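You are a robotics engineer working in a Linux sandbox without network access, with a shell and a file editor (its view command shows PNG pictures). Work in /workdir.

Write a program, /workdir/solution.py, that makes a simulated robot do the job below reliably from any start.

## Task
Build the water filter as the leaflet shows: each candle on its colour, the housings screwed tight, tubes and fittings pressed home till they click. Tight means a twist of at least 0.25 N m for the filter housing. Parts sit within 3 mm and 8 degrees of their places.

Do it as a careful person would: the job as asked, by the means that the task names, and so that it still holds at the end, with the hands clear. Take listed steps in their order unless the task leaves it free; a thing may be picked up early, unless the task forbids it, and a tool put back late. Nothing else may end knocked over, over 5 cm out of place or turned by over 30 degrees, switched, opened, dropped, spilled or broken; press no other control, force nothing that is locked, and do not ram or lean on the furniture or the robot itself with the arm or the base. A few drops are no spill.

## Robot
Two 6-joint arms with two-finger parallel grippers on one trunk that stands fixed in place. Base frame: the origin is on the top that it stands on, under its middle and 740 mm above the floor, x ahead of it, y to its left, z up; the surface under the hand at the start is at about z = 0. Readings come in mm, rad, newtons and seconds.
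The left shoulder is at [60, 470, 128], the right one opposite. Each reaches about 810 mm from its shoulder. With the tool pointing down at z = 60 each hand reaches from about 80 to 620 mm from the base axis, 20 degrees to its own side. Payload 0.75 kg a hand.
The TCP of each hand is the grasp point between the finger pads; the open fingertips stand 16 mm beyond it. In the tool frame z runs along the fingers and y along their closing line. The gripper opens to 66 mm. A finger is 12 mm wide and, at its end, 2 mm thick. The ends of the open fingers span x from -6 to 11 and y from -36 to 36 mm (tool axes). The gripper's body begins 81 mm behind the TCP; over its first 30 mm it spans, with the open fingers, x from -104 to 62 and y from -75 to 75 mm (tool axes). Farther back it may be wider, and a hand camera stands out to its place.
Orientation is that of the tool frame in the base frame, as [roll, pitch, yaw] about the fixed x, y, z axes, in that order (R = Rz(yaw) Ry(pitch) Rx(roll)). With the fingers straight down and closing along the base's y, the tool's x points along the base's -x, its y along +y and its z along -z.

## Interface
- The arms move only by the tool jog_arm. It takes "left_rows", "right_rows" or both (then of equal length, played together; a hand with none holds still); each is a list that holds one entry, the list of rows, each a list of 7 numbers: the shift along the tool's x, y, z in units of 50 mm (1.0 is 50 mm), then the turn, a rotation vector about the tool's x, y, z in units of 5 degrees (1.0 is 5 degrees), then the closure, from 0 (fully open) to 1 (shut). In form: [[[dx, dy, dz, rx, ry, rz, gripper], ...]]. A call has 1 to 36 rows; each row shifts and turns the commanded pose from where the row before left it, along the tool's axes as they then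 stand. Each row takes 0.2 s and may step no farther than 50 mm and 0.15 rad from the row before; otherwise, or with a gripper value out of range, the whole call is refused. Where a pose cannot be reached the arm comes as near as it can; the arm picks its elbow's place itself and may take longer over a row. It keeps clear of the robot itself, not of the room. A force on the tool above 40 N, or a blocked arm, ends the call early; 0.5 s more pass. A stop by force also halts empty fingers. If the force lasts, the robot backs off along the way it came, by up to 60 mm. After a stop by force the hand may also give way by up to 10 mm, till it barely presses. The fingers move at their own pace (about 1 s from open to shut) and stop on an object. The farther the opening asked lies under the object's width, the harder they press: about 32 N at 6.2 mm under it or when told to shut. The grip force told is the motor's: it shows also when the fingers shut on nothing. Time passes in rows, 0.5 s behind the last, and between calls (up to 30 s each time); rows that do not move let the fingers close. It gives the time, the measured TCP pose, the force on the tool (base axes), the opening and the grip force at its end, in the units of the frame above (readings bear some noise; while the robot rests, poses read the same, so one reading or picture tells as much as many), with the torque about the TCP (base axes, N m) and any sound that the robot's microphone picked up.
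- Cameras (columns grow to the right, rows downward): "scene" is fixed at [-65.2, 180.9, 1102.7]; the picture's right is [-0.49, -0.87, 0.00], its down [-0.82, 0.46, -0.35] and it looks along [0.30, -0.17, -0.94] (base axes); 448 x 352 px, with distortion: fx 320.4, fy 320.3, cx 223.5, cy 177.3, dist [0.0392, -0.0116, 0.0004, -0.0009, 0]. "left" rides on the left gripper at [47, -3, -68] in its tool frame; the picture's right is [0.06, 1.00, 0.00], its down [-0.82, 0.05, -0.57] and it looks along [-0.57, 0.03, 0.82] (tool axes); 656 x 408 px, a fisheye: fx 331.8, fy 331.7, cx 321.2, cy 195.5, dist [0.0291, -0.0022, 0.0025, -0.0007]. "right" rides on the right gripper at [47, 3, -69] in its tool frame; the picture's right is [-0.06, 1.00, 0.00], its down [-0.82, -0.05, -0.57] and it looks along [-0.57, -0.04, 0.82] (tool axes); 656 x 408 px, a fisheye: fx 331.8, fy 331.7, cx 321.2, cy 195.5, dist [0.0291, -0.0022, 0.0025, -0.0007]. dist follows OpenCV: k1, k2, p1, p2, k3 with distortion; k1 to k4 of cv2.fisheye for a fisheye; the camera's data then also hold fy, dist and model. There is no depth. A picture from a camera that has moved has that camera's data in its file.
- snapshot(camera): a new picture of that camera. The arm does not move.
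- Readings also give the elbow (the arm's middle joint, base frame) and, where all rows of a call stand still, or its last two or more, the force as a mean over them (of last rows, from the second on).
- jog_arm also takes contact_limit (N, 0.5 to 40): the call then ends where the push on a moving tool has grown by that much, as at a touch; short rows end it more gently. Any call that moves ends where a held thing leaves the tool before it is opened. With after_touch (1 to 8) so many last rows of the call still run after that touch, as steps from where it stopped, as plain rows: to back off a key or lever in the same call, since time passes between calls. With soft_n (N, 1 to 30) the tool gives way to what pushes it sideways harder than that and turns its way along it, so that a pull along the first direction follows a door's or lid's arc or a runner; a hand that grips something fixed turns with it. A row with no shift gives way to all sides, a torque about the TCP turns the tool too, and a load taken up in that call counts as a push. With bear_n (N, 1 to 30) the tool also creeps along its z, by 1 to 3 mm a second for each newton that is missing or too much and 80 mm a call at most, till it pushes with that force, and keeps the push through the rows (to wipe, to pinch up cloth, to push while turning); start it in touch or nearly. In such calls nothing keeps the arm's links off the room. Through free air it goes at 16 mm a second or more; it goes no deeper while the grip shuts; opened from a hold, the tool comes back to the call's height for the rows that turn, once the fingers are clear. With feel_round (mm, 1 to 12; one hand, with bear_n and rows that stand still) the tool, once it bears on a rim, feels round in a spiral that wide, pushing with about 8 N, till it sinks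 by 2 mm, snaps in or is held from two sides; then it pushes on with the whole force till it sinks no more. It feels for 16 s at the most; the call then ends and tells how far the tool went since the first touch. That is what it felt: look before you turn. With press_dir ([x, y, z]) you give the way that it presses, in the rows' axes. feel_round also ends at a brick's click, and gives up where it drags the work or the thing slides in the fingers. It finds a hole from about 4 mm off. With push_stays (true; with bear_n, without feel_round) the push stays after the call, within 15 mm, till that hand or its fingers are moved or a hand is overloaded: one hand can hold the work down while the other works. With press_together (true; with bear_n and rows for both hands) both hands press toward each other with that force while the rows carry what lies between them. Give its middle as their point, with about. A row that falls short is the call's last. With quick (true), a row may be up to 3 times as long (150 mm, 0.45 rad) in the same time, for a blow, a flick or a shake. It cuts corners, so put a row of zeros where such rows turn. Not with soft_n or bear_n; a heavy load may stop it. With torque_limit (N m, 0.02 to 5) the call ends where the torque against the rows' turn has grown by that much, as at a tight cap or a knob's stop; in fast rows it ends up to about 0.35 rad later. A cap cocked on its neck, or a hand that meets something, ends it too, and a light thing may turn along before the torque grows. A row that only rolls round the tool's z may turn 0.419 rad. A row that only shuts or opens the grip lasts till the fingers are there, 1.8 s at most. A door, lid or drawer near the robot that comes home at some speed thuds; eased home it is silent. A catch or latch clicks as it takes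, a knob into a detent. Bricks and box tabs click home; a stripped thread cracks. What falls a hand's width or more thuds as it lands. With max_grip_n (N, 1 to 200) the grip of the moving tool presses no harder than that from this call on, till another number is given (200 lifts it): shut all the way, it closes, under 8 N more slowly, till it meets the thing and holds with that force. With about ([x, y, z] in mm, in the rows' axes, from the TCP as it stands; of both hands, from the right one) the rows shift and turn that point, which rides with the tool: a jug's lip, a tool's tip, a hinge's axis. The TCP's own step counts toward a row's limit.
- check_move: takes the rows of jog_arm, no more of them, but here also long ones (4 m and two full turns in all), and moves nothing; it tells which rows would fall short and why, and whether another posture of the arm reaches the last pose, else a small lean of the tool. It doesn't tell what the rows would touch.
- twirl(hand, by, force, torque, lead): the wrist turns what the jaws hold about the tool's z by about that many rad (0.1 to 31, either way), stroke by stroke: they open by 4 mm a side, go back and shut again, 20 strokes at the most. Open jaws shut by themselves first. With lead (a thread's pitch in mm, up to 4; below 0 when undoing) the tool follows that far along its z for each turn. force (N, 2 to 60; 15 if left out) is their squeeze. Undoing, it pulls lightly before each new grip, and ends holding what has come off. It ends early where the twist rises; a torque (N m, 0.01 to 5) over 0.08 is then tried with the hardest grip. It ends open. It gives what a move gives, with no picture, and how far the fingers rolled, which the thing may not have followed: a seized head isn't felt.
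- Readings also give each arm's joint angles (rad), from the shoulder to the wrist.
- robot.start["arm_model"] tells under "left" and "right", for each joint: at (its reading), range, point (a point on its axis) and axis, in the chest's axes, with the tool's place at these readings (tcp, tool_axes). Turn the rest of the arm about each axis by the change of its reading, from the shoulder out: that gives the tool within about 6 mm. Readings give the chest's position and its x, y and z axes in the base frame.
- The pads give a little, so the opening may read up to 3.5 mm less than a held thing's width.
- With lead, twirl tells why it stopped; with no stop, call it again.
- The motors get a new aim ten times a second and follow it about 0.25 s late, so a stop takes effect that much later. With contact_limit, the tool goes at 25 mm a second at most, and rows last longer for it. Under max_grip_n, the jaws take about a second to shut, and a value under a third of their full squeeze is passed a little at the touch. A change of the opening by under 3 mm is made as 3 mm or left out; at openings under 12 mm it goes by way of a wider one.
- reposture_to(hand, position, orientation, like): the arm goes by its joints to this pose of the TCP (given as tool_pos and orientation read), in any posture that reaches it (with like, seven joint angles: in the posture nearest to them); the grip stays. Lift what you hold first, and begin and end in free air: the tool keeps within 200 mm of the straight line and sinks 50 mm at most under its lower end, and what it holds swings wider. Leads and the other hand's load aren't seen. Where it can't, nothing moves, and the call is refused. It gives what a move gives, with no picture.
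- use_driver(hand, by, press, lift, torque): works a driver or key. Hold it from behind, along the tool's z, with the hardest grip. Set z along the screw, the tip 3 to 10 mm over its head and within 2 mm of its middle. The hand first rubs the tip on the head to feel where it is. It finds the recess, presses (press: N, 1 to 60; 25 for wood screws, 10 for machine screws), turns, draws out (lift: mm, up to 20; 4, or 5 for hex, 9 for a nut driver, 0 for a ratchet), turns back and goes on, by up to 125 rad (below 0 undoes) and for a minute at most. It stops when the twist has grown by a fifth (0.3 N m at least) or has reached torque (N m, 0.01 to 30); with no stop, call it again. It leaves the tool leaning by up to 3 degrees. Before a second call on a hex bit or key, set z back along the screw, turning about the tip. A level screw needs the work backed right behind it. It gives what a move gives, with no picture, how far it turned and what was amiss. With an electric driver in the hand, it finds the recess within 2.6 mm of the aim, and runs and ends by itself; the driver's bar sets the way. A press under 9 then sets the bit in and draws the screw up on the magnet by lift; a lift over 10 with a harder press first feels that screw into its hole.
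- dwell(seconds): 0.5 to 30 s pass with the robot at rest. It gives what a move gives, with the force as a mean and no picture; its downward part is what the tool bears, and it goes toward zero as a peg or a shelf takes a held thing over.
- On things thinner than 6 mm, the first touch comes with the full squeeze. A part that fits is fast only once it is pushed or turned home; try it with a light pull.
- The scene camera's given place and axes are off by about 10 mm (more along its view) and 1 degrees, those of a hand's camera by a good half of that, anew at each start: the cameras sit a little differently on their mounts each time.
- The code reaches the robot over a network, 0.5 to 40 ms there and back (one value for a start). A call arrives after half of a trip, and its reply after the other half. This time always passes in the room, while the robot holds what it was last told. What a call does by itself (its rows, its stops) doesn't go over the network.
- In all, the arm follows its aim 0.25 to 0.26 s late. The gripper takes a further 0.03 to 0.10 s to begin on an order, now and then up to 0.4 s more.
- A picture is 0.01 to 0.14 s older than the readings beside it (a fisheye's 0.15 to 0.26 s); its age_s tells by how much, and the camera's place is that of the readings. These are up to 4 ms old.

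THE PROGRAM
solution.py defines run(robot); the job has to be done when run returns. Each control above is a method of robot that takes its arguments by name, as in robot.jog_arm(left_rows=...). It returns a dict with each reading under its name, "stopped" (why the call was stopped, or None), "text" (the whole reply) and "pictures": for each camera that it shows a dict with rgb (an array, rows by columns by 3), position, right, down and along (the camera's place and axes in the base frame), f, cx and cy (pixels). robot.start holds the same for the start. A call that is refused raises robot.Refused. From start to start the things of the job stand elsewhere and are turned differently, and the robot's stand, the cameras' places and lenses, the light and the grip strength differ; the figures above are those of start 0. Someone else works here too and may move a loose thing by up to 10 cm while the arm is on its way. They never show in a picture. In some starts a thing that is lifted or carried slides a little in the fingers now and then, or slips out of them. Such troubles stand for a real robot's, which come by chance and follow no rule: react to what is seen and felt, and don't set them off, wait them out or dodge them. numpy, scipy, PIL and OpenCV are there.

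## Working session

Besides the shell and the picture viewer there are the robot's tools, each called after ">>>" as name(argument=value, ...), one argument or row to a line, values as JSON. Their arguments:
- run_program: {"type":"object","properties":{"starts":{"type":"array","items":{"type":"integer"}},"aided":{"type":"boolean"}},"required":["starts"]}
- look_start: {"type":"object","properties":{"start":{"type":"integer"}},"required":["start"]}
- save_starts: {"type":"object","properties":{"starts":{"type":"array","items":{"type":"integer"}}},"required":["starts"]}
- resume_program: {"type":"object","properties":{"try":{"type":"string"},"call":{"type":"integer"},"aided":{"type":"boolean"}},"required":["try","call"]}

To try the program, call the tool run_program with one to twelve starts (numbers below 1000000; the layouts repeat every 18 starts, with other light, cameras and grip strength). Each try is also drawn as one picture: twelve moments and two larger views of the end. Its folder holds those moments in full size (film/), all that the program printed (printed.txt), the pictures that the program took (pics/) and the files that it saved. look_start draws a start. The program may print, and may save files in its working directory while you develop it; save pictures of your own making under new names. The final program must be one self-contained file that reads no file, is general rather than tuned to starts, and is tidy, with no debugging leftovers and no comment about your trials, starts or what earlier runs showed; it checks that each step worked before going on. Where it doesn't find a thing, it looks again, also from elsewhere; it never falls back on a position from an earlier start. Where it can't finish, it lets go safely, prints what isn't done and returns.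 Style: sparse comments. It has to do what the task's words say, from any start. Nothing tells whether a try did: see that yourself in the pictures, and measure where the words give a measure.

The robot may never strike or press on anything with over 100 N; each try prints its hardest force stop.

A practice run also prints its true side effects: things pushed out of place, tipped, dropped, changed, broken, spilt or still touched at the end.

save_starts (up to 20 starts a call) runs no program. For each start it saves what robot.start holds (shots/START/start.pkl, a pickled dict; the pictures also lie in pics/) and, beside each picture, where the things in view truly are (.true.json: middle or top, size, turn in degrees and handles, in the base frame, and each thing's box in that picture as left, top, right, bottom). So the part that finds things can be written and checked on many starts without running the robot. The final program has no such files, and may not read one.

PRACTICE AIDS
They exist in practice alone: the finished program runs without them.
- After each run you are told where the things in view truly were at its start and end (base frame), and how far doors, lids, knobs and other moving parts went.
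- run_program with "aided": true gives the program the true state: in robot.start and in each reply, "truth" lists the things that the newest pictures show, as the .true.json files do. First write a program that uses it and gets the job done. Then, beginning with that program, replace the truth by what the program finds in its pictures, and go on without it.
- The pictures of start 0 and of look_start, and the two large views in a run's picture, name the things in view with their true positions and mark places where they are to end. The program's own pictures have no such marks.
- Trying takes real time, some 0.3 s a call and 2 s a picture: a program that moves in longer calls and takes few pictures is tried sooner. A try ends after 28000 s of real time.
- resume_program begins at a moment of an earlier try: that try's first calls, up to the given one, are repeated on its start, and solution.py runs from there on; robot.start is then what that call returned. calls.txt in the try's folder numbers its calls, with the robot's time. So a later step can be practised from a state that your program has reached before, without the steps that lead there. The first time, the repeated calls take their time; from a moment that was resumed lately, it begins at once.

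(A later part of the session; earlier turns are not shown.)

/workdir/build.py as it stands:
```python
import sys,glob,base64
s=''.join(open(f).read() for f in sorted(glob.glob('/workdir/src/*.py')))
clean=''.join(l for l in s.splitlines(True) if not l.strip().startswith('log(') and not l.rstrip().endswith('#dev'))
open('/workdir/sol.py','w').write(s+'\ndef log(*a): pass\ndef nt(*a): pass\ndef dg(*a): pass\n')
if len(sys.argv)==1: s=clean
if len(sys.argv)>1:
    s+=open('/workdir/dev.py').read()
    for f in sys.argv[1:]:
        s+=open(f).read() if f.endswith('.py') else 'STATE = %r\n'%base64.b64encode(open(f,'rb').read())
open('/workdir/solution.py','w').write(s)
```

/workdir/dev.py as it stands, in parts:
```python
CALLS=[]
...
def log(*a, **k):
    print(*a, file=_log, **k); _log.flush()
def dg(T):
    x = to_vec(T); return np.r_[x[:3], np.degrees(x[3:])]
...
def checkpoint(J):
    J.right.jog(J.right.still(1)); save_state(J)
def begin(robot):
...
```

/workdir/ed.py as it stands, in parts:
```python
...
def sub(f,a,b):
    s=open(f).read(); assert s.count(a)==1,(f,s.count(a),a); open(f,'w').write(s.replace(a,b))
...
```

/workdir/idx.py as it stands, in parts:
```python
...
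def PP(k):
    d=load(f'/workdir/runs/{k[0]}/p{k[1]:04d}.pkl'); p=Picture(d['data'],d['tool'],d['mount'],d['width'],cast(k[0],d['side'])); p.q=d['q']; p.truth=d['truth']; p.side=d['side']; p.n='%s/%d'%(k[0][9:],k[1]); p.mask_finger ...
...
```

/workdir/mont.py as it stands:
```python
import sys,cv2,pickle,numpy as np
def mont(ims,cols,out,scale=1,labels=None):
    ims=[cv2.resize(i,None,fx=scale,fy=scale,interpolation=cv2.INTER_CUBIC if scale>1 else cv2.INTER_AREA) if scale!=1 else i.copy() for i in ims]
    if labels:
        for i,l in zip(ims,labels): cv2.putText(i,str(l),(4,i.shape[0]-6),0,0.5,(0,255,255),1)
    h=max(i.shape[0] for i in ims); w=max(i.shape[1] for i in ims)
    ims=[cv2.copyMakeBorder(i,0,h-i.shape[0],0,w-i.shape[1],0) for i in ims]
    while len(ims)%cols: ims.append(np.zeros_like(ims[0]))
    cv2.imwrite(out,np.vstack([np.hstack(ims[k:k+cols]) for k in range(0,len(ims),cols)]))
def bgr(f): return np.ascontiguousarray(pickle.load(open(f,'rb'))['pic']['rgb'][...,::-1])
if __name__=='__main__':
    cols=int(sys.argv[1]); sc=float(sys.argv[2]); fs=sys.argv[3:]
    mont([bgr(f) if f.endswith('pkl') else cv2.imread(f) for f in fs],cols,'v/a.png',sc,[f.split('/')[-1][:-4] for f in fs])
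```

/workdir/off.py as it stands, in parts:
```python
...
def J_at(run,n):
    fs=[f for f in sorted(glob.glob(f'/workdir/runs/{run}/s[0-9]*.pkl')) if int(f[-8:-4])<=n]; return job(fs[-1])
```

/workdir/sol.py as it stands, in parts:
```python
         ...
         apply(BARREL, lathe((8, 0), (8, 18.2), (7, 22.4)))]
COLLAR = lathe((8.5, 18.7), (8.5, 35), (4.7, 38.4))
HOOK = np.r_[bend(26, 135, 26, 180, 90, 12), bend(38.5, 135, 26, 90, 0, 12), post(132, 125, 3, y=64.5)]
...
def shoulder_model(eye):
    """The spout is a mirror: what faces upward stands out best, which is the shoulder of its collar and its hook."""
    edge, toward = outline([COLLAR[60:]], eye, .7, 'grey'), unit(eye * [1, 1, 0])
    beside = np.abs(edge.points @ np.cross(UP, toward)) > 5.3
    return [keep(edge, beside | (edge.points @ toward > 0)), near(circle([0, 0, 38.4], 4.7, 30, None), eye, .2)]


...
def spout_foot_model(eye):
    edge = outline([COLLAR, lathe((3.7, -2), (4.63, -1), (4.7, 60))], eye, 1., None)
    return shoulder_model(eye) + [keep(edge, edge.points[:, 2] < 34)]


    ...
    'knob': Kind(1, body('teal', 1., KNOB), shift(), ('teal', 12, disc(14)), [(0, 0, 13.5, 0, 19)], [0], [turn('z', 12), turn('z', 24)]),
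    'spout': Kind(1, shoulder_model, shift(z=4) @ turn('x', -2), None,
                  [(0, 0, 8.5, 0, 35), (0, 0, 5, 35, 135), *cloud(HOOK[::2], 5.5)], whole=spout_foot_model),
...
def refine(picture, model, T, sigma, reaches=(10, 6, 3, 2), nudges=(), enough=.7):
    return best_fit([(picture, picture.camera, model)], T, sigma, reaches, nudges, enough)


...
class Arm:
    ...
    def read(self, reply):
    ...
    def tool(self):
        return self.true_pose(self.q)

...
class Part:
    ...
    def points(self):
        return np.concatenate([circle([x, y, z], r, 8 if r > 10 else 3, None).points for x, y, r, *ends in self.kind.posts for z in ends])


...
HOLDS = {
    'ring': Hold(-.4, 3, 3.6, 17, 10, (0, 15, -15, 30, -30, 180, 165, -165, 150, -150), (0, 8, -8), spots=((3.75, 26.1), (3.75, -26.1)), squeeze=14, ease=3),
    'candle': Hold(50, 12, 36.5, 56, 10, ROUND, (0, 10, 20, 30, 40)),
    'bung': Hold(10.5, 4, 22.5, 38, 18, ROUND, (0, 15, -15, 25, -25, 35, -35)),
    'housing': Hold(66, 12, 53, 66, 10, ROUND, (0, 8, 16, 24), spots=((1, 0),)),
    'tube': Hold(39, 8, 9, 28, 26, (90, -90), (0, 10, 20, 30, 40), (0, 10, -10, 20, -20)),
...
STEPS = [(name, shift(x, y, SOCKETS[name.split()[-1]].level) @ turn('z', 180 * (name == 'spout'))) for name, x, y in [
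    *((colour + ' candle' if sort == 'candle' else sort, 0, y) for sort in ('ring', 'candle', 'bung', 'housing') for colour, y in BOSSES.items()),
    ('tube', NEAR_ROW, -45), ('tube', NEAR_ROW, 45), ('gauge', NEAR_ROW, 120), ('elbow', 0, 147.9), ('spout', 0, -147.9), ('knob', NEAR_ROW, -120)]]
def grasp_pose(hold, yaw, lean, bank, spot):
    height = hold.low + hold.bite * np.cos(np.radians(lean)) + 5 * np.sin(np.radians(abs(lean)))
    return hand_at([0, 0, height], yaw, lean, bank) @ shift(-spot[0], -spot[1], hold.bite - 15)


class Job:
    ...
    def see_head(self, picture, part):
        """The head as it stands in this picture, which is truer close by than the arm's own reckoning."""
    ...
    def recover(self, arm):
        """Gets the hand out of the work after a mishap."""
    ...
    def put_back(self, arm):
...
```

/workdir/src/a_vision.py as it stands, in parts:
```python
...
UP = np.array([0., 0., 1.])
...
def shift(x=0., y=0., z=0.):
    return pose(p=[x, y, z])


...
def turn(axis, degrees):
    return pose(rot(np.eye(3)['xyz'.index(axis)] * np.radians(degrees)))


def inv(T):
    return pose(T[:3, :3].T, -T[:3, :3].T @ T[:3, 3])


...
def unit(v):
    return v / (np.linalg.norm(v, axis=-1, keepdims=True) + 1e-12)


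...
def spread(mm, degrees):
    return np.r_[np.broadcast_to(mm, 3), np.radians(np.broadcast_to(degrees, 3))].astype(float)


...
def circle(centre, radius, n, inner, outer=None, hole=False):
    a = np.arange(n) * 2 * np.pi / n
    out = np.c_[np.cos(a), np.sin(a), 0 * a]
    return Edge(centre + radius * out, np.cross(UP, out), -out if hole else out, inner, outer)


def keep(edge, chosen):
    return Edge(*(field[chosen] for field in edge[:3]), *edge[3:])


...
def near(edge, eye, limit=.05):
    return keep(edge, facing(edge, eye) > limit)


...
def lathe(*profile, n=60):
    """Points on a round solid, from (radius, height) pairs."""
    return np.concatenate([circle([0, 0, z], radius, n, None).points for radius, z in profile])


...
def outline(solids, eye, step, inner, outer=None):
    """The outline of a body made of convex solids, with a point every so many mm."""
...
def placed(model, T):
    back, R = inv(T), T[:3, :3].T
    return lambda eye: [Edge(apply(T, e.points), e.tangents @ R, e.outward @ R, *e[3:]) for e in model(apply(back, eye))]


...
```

```bash
cd /workdir && cat t7.py off.py ed.py idx.py; cat fallen.py | head -60; ls runs | tail -30
```

```text
from idx import *
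import re
from t3 import S
for s,n,yaw,lean in S:
    run='027_start%d'%s; L=open(f'runs/{run}/log.txt').read(); L=L[L.index('===== spout'):L.index('===== knob')].split('TROUBLE')[0]; J=J_at(run,n); [p.place.__setitem__((2,3),34) for p in J.room.parts if p.name=="housing"]
    hold=inv(grasp_pose(HOLDS['spout'],yaw,lean,0,(3.75,0))); pads=shift(4,0,7); print(s,end='')
    for n in map(int,re.findall(r' hand (\d+)',L)[:4]):
        p=PP((run,n))
        f=refine(p,placed(spout_foot_model,inv(pads)@hold),p.tool@pads,spread((3,.4,3),(2,5,2)),(10,6,3,2,2),[shift(x,0,z)@turn('y',a) for x,z in((0,0),(3,-3),(-3,3)) for a in (-20,-10,0,10,20)],.8)
        hold=inv(p.tool)@f.T@inv(pads)@hold; part=J.room.parts[-1]; part.T=p.tool@hold
        try: H=J.see_head(p,part)
        except Trouble: H=J.room.head
        o=dg(inv(H@dict(STEPS)['spout'])@part.T); print(' | %d (%.1f %.1f %.0f) t(%.0f %.0f) %d%%'%(n,*o[:5],100*f.hits/max(f.tried,1)),end='')
    print()
from sol import *
import pickle,glob
from mont import mont
np.set_printoptions(precision=2, suppress=True, linewidth=200)
def load(f): return pickle.load(open(f,'rb'))
def dg(T):
    x = to_vec(T); return np.r_[x[:3], np.degrees(x[3:])]
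_C={}
def cast(run,side):
    if (run,side) not in _C:
        ds=[d for d in map(load,sorted(glob.glob(f'/workdir/runs/{run}/p00[0-5]*.pkl'))) if d['side']==side][1:6]
        _C[run,side]=np.median([Picture(d['data'],0,0,0).cast for d in ds],0) if ds else None
    return _C[run,side]
def P(run,n):
    d=load(glob.glob(f'/workdir/runs/{run}*/p{n:04d}.pkl')[0]); p=Picture(d['data'],d['tool'],d['mount'],d['width'],cast(run,d['side'])); p.q=d['q']; p.truth=d['truth']; p.side=d['side']; p.n=n; p.mask_fingers(); return p
def show(p,items=(),scale=1,crop=None,reach=2):
    im=cv2.resize(np.ascontiguousarray(p.data['rgb'][...,::-1]),None,fx=scale,fy=scale,interpolation=cv2.INTER_CUBIC)
    def dots(uv,col):
        for q in (np.asarray(uv).reshape(-1,2)+.5)*scale-.5:
            if 0<=q[0]<im.shape[1]-1 and 0<=q[1]<im.shape[0]-1: im[int(q[1]):int(q[1])+2,int(q[0]):int(q[0])+2]=col
    for T,model in items:
        Tc=inv(p.camera)@T
        if not callable(model): dots(p.project(apply(Tc,model)),(255,0,255)); continue
        for e in model(inv(Tc)[:3,3]):
            dots(p.project(apply(Tc,e.points)),(0,0,255)); dots(p.trace(Tc,e,reach)[1],(0,255,0))
    if crop is not None:
        c,h=crop; c=np.asarray(c,float)
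        if len(c)==3: c=p.project(apply(inv(p.camera),c))
        im=cv2.getRectSubPix(im,(int(2*h*scale),int(2*h*scale)),tuple(float(round(v*scale))+.5 for v in c))
    cv2.putText(im,str(p.n),(3,14),0,.5,(0,255,255),1)
    return im
def rect(p,T,ax,ay,rx,ry,s=2,step=20):
    X,Y=np.meshgrid(np.arange(rx[0],rx[1],1/s),np.arange(ry[0],ry[1],1/s))
    Q=X[...,None]*np.array(ax,float)+Y[...,None]*np.array(ay,float)
    uv=p.project(apply(inv(p.camera)@T,Q)).astype(np.float32)
    im=cv2.remap(np.ascontiguousarray(p.data['rgb'][...,::-1]),uv,None,cv2.INTER_CUBIC)
    ov=im.copy()
    for x in np.arange(np.ceil(rx[0]/step)*step,rx[1],step):
        u=int((x-rx[0])*s); cv2.line(ov,(u,0),(u,9999),(0,255,0),1); cv2.putText(im,'%d'%x,(u+1,10),0,.33,(0,0,255),1)
    for y in np.arange(np.ceil(ry[0]/step)*step,ry[1],step):
        v=int((y-ry[0])*s); cv2.line(ov,(0,v),(9999,v),(0,255,0),1); cv2.putText(im,'%d'%y,(1,v-1),0,.33,(0,0,255),1)
    return cv2.addWeighted(im,.8,ov,.2,0)
def job(f):
    n,arms,room,parts=load(glob.glob(f)[0]); J=Job.__new__(Job)
    for side in arms:
        a=Arm.__new__(Arm); vars(a).update(arms[side]); a.q=a.zero; a.width=66; setattr(J,side,a)
    J.room=Room([J.right,J.left]); vars(J.room).update(room)
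    for p,d in zip(J.room.parts,parts): vars(p).update(d); p.kind=KINDS[p.name]
    J.loads={J.right:None,J.left:None}; J.busy=None; J.robot=type('R',(),dict(n=0,t=0))
    return J
if __name__=='__main__':
    import sys
    mont([show(P(sys.argv[1],int(n))) for n in sys.argv[3:]],int(sys.argv[2]),'/workdir/v/a.png')
def J_at(run,n):
    fs=[f for f in sorted(glob.glob(f'/workdir/runs/{run}/s[0-9]*.pkl')) if int(f[-8:-4])<=n]; return job(fs[-1])
A,B,C,D,R,F=['/workdir/src/'+n for n in ('a_vision.py','b_kit.py','c_arm.py','d_calib.py','e_room.py','f_job.py')]
def sub(f,a,b):
    s=open(f).read(); assert s.count(a)==1,(f,s.count(a),a); open(f,'w').write(s.replace(a,b))
def between(f,a,z,b):
    s=open(f).read(); assert s.count(a)==1,(f,s.count(a),a); i=s.index(a); j=s.index(z,i+len(a)) if z else len(s); open(f,'w').write(s[:i]+b+s[j:])
from off import *
import os
IDX=load('idx.pkl') if os.path.exists('idx.pkl') else {}
if __name__=='__main__':
    for f in sorted(glob.glob('runs/02[4-9]_start*/p[0-9]*.pkl')+glob.glob('runs/0[3-9]*_start*/p[0-9]*.pkl')):
        k=(f.split('/')[1],int(f[-8:-4]))
        if k not in IDX:
            d=load(f); IDX[k]=dict(cam=d['tool']@d['mount'],tool=d['tool'],width=d['width'],truth=d['truth'] or [],side=d['side'])
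    pickle.dump(IDX,open('idx.pkl','wb')); print(len(IDX))
def views(name,maxd=250,cond=lambda t:True):
    out=[]
    for k,v in IDX.items():
        for t in v['truth']:
            if name in t['name'] and cond(t):
                c=apply(inv(v['cam']),t['centre']); d=np.linalg.norm(c)
                if d<maxd and c[2]>0 and abs(c[0]/c[2])<1.2 and -.62<c[1]/c[2]<.3: out.append((k,t,d))
    return out
def PP(k):
    d=load(f'/workdir/runs/{k[0]}/p{k[1]:04d}.pkl'); p=Picture(d['data'],d['tool'],d['mount'],d['width'],cast(k[0],d['side'])); p.q=d['q']; p.truth=d['truth']; p.side=d['side']; p.n='%s/%d'%(k[0][9:],k[1]); p.mask_fingers(); return p
def true_T(t,c,tiltx=0):
    return upright(t['centre'],t['yaw']+90)@turn('x',tiltx)@pose(p=-np.array(c,float))
TN={'cream candle':'sediment','black candle':'carbon','green candle':'mineral'}
_F={}
def frame(run):
    "my frame <- true frame"
    if run not in _F:
        J=job(sorted(glob.glob(f'runs/{run}/s0*.pkl'))[0]); ts=[t for k,v in IDX.items() if k[0]==run and k[1]<61 for t in v['truth']]; a=[];b=[]
        for p in J.room.parts:
            c=[t['centre'][:2] for t in ts if TN.get(p.name,p.name) in t['name']]
            if p.T is not None and c and p.sort not in('elbow','spout'):
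                c=min(c,key=lambda c:np.linalg.norm(c-p.T[:2,3]))
                if np.linalg.norm(c-p.T[:2,3])<25: a.append(c); b.append(p.T[:2,3])
        a=np.c_[a,np.zeros(len(a))]; x=least_squares(lambda x:(apply(upright([*x[:2],0],x[2]),a)[:,:2]-b).ravel(),[0,0,0],loss='soft_l1').x
        _F[run]=upright([*x[:2],0],x[2])
    return _F[run]
from idx import *
import re
CASES=[]
for s in (30,32,36):
    run='027_start%d'%s; L=open(f'runs/{run}/log.txt').read()
    for sec in L.split('===== drop ')[1:]:
        name=re.match(r'[a-z ]+',sec)[0].strip(); m=re.search(r'dropped at \[(.*?)\]',sec)
        if not m: continue
        at=np.array(m[1].split(),float)[:3]; ns=list(map(int,re.findall(r' look (\d+)',sec)))
        if not ns: continue
        old=[t['centre'] for k,v in IDX.items() if k[0]==run and k[1]<ns[0] for t in v['truth']]
        ts=[t for n in ns for t in IDX[run,n]['truth'] if TN.get(name,name) in t['name'] and min(np.linalg.norm(np.subtract(old,t['centre']),axis=1))>4]
        CASES.append((run,name,at,ns,ts[-1] if ts else None))
CASES.append(('027_start22','ring',np.array([331.,-442,50]),[123,126],[t for t in IDX['027_start22',123]['truth'] if t['tilt']>20][0]))
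CASES.sort(key=lambda c:c[1].split()[-1])
if __name__=='__main__':
    ims=[]
    for run,name,at,ns,t in CASES:
        print(run[9:],name[:7],t and (int(np.linalg.norm(t['centre'][:2]-at[:2])),list(map(int,t['foot_top_z'])),t['tilt']),end=' | ')
        if t and (t['tilt']>10 or name=='ring'):
            p=PP((run,ns[-1])); im=show(p,[],1.5,(apply(frame(run),t['centre']),54)) if name in('bung','knob','elbow','gauge') else show(p,[],1,(apply(frame(run),t['centre']),81)); ims.append(im)
    mont(ims,8,'v/a.png')
024_start0
024_start1
024_start10
024_start11
024_start13
024_start14
024_start2
024_start4
024_start6
024_start7
024_start8
024_start9
025_start21
025_start23
025_start24
025_start26
025_start27
025_start28
027_start15
027_start16
027_start17
027_start18
027_start19
027_start20
027_start22
027_start25
027_start29
027_start30
027_start32
027_start36
```

```bash
cd /workdir && export OMP_NUM_THREADS=1 && cat > t7.py <<'E'
from idx import *
import re,sys
from t3 import S
def mk(k,kz):
    COL=lathe((8.5*k, 18.7*kz), (8.5*k, 35*kz), (4.7*k, 38.4*kz))
    def model(eye):
        edge, toward = outline([COL[60:]], eye, .7, 'grey'), unit(eye * [1, 1, 0])
        beside = np.abs(edge.points @ np.cross(UP, toward)) > 5.3
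        e2 = outline([COL, lathe((3.7*k, -2), (4.63*k, -1), (4.7*k, 60))], eye, 1., None)
        return [keep(edge, beside | (edge.points @ toward > 0)), near(circle([0, 0, 38.4*kz], 4.7*k, 30, None), eye, .2),keep(e2, e2.points[:, 2] < 34*kz)]
    return model
for k,kz in ((1,1),(.96,1),(.96,.96)):
  print(k,kz)
  for s,n,yaw,lean in S:
    run='027_start%d'%s; L=open(f'runs/{run}/log.txt').read(); L=L[L.index('===== spout'):L.index('===== knob')].split('TROUBLE')[0]; J=J_at(run,n); [p.place.__setitem__((2,3),34) for p in J.room.parts if p.name=="housing"]
    h0=hold=inv(grasp_pose(HOLDS['spout'],yaw,lean,0,(3.75,0))); pads=shift(4,0,7); print(s,end='')
    for i,n in enumerate(map(int,re.findall(r' hand (\d+)',L)[:3])):
        p=PP((run,n))
        f=refine(p,placed(mk(k,kz),inv(pads)@hold),p.tool@pads,spread((3,.4,3),(1,4,1)),(10,6,3,2,2),[shift(x,0,z)@turn('y',a) for x,z in((0,0),(3,-3),(-3,3)) for a in (-20,-10,0,10,20)],.8)
        hold=inv(p.tool)@f.T@inv(pads)@hold; part=J.room.parts[-1]; part.T=p.tool@hold
        if i==0: print(' d',dg(inv(h0)@hold).round(1),end='')
        try: H=J.see_head(p,part)
        except Trouble: H=J.room.head
        o=dg(inv(H@dict(STEPS)['spout'])@part.T); print(' | %d (%.1f %.1f %.0f) t(%.0f %.0f) %d%%'%(n,*o[:5],100*f.hits/max(f.tried,1)),end='')
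    print()
E
python3 t7.py
```

```text
1 1
15 d [-1.6 -0.1 -0.8 -2.6 -4.  -0. ] | 997 (-1.4 -7.3 29) t(-2 -4) 87% | 1013 (-3.2 0.7 18) t(-1 -0) 94% | 1017 (-7.1 4.8 32) t(-0 -1) 89%
16 d [-2.6  1.   0.1  0.8  1.7  0. ] | 877 (1.3 -2.0 25) t(1 1) 93% | 892 (-3.2 0.5 18) t(1 4) 85% | 896 (-7.5 3.3 27) t(3 4) 83%
17 d [ 0.7  0.1  0.1  0.3 -0.9 -0. ] | 855 (2.6 1.6 26) t(-0 -1) 89% | 864 (-4.1 -1.8 18) t(-1 3) 86% | 868 (-1.8 3.2 26) t(1 1) 89%
18 d [-1.4  1.9 -0.5  1.  -0.9 -0. ] | 1218 (2.9 1.7 27) t(1 -2) 94% | 1232 (2.4 -2.1 2) t(0 -1) 91%
19 d [ 4.  -1.9 -5.1 -1.  -2.3 -0. ] | 959 (6.6 -0.7 19) t(-0 -2) 94% | 965 (3.3 -2.3 7) t(0 -0) 76%
20 d [ 1.3 -0.1 -0.8 -0.2 -1.5  0.1] | 916 (3.8 -1.1 28) t(-0 -1) 95%
22 d [ 3.1 -1.4 -2.7  0.2 -0.1 -0. ] | 1045 (7.1 -1.2 24) t(0 0) 96% | 1052 (3.4 -2.6 9) t(-1 -1) 82%
25 d [-2.5  0.7 -0.3  0.4  1.6 -0.1] | 939 (-3.4 0.7 27) t(-0 2) 92% | 955 (-2.5 -1.2 18) t(1 6) 82% | 959 (-9.8 4.9 29) t(4 8) 83%
29 d [ 0.8 -0.5  2.  -0.4 -1.4 -0. ] | 860 (1.3 -1.2 28) t(-0 -1) 95% | 871 (2.0 -1.6 2) t(-2 -1) 79% | 875 (-2.9 10.1 26) t(-2 -0) 94%
0.96 1
15 d [ 1.6 -1.2 -1.1 -3.9 -7.6  0. ] | 997 (1.8 -8.3 29) t(-3 -7) 82% | 1013 (-4.6 1.5 20) t(-1 -2) 93% | 1017 (-8.5 5.7 34) t(-1 -3) 87%
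16 d [-4.   1.8  1.1  0.4  0.7  0. ] | 877 (-0.1 -1.3 26) t(1 0) 93% | 892 (-4.2 1.2 19) t(1 3) 83% | 896 (-9.0 4.1 28) t(2 2) 81%
17 d [-2.2  0.9  0.3  1.1  2.  -0.1] | 855 (-0.3 2.4 26) t(1 2) 87% | 864 (-7.4 -0.9 19) t(-0 5) 87% | 868 (-6.3 4.4 27) t(2 5) 86%
18 d [-3.3  2.7  2.   0.1 -2.7  0. ] | 1218 (1.0 2.4 29) t(0 -4) 92% | 1232 (0.6 -1.3 4) t(-0 -3) 88%
19 d [ 1.9 -0.9 -3.2 -1.5 -3.3 -0. ] | 959 (4.5 0.2 21) t(-1 -3) 94% | 965 (1.1 -1.3 9) t(-1 -2) 80%
20 d [-0.4  0.3  0.7 -0.5 -2.5 -0.1] | 916 (2.2 -0.7 30) t(-1 -2) 97%
22 d [ 1.4 -0.6 -1.1 -0.5 -1.5 -0. ] | 1045 (5.5 -0.4 25) t(-0 -1) 96% | 1052 (1.1 -1.4 11) t(-1 -2) 83%
25 d [-4.1  1.5  1.3 -0.4  0.  -0.1] | 939 (-4.9 1.4 28) t(-1 0) 92% | 955 (-4.5 -0.1 19) t(1 6) 85% | 959 (-11.3 5.6 30) t(2 5) 81%
29 d [-1.3  0.7  4.9 -1.7 -3.9 -0. ] | 860 (-0.8 -0.0 31) t(-2 -4) 95% | 871 (0.2 -0.6 3) t(-2 -2) 75% | 875 (-4.5 11.1 28) t(-2 -1) 95%
0.96 0.96
15 d [-5.1  1.9  1.2 -1.  -1.2 -0. ] | 997 (-5.0 -5.5 31) t(-0 -1) 92% | 1013 (-5.6 2.0 21) t(-1 -0) 92% | 1017 (-9.5 6.1 35) t(-0 -1) 91%
16 d [-5.6  2.5  2.9  0.8  1.8  0. ] | 877 (-1.7 -0.5 28) t(1 1) 92% | 892 (-6.0 1.9 21) t(1 4) 82% | 896 (-10.2 4.6 29) t(2 3) 82%
17 d [-2.2  0.9  1.8  1.1  2.1 -0.1] | 855 (-0.3 2.4 28) t(1 2) 85% | 864 (-7.2 -1.0 21) t(-0 5) 87% | 868 (-5.2 4.1 28) t(2 4) 87%
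18 d [-4.1  3.1  2.7  1.1 -0.7 -0. ] | 1218 (0.2 2.8 30) t(1 -2) 94% | 1232 (-0.3 -0.8 5) t(1 -1) 91%
19 d [ 0.9 -0.4 -1.9 -0.9 -2.  -0. ] | 959 (3.5 0.7 23) t(-0 -2) 95% | 965 (0.0 -0.8 11) t(0 -0) 77%
20 d [-1.7  0.6  2.1 -0.1 -1.1  0. ] | 916 (0.9 -0.3 31) t(-0 -1) 96%
22 d [ 0.   0.1  0.4  0.2 -0.1 -0. ] | 1045 (4.1 0.3 27) t(0 0) 96% | 1052 (0.3 -1.0 12) t(-1 -1) 82%
25 d [-5.5  2.2  2.8  0.4  1.6 -0.1] | 939 (-6.3 2.1 30) t(0 2) 91% | 955 (-7.9 1.5 21) t(3 11) 82% | 959 (-12.6 6.2 32) t(4 8) 83%
29 d [-1.9  1.1  5.  -0.2 -1.3  0. ] | 860 (-1.4 0.3 31) t(-0 -1) 95% | 871 (-0.5 -0.2 5) t(-2 -1) 79% | 875 (-5.3 11.5 30) t(-2 -0) 92%
```

```bash
cd /workdir && export OMP_NUM_THREADS=1 && cp exp.py exp_drop.py && python3 - <<'E'
from ed import *
sub(B,"COLLAR = lathe((8.5, 18.7), (8.5, 35), (4.7, 38.4))","COLLAR = lathe((8.15, 18), (8.15, 33.6), (4.5, 36.9))")
sub(B,"near(circle([0, 0, 38.4], 4.7, 30, None), eye, .2)","near(circle([0, 0, 36.9], 4.5, 30, None), eye, .2)")
sub(B,"lathe((3.7, -2), (4.63, -1), (4.7, 60))","lathe((3.55, -1.9), (4.45, -1), (4.5, 60))")
sub(B,"edge.points[:, 2] < 34)","edge.points[:, 2] < 32.6)")
sub(B,"shift(z=4) @ turn('x', -2), None","shift(z=5) @ turn('x', -2), None")
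E
cat > exp.py <<'E'
def run(robot):
    J=begin(robot); t0=time.time()
    def guard(f,*a):
        try: f(*a)
        except Exception as e:
            log('FAILED',f.__name__,a[:1],e if isinstance(e,Trouble) else traceback.format_exc())
            try:
                arm=J.busy; J.recover(arm); J.put_back(arm)
            except Exception: log(traceback.format_exc())
            return True
    ps=J.persist; J.persist=lambda s,f,n=3: ps(s,f,min(n,4))
    n=sum(p.done for p in J.room.parts)
    for k,(name,place) in enumerate(STEPS):
        if k<n or J.robot.n>1300: continue
        guard(J.clear_way,name,place)
        if guard(J.install,name,place):
            p=next(p for p in J.room.parts if p.name==name and not p.done); p.done=True
            if name=='housing': p.name='lost housing'
        checkpoint(J)
    guard(J.finish); log('END',J.robot.n,J.robot.t); pickle.dump(CALLS,open('calls.pkl','wb'))
E
sed -i "s/p.kind=KINDS\[p.name\]/p.kind=KINDS[p.name.replace('lost ','')]/" off.py
python3 build.py exp.py; cat smoke.py; time python3 smoke.py 1 0 0 2>&1 | tail -5
```

```text
import sys,random,collections
from off import *
import sol
random.seed(int(sys.argv[1])); BAD=float(sys.argv[2])
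J=job('runs/024_start8/s0061.pkl'); R=J.room; calls=collections.Counter()
class Pic:
    n=0; camera=np.eye(4)
    def behind(s,p): return s
def jog(a,rows,**o):
    T=a.chain(a.q)[0]; J.robot.n+=1
    for r in rows:
        assert np.linalg.norm(r[:3])<=1 and (np.linalg.norm(r[3:6])*5<=8.6 or abs(r[5])*5<24) and 0<=r[6]<=1,r
        T=T@from_vec(np.array(r[:6])*spread(50,5))
    q=a.solve(T,getattr(a,'want',a.q)); a.q=a.want=q
    p=J.loads[a]; a.width=max(66*(1-rows[-1][6]),HOLDS[p.sort].width if p else 53 if sys._getframe(2).f_code.co_name=='screw' else 0)
    a.force=np.zeros(3); a.torque=np.array([0,0,random.random()]); a.reply={'stopped':'x' if 'torque_limit' in o and random.random()<.5 else None,a.side+'_finger_force':0}
    if sys._getframe(1).f_code.co_name=='bear' and random.random()<.15: a.heard+='snap'
    return a.reply
dr=Arm.drive
def drive(a,goals,*x,**k): a.want=goals[-1]; a.slack=0*a.slack; return dr(a,goals,*x,**k)
sol.PLAY=0*sol.PLAY
Arm.jog=jog; Arm.drive=drive; Arm.look=lambda a:Pic(); Arm.may_go=lambda a,T:True
def refine(p,m,T,*a,**k):
    f=sys._getframe(1).f_code.co_name; calls[f]+=1; m(np.array([60.,20,150]))
    if f=='inspect' and random.random()<.4: T=T@shift(z=5)@turn('x',10)
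    return Fit(T,10 if random.random()<BAD else 100,120)
sol.refine=refine; R.update=lambda p:[q for q in R.parts if random.random()>BAD]
sol.log=lambda *a: print(*a,end=' | ') if 'TROUBLE' in a[0] or '===' in a[0] else None
for a in (J.right,J.left): a.q=a.joints_for(hand_at([280,np.sign(a.points[0,1])*400,260])); a.heard=''
J.prepare=lambda:None; J.robot.Refused=KeyboardInterrupt; sol.Job=lambda r:J
for name,place in STEPS[:int(sys.argv[3])]:
    p=next(p for p in R.parts if p.name==name and not p.done); p.done=p.fitted=True; p.place=place; p.T=R.head@place
del sol.STEPS[:int(sys.argv[3])]
sol.dg=dg; sol.run(J.robot); print(calls)
===== ring 0 0 | ===== ring 14 0 | ===== ring 37 0 | ===== cream candle 78 0 | ===== black candle 94 0 | ===== green candle 111 0 | ===== slide 144 | ===== bung 151 0 | ===== bung 167 0 | ===== bung 183 0 | ===== housing 208 0 | ===== housing 243 0 | ===== housing 270 0 | ===== tube 315 0 | ===== tube 332 0 | ===== gauge 349 0 | ===== fetch spout 366 | ===== elbow 383 0 | ===== spout 400 0 | ===== knob 414 0 |  TROUBLE 428 the knob has missed its socket |  TROUBLE 438 the knob has missed its socket | The water filter is built.
Counter({'see_head': 50, 'track': 40, 'see_hold': 39, 'inspect': 20, 'confirm': 1})
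real	0m34.748s
user	0m34.701s
sys	0m0.032s
```

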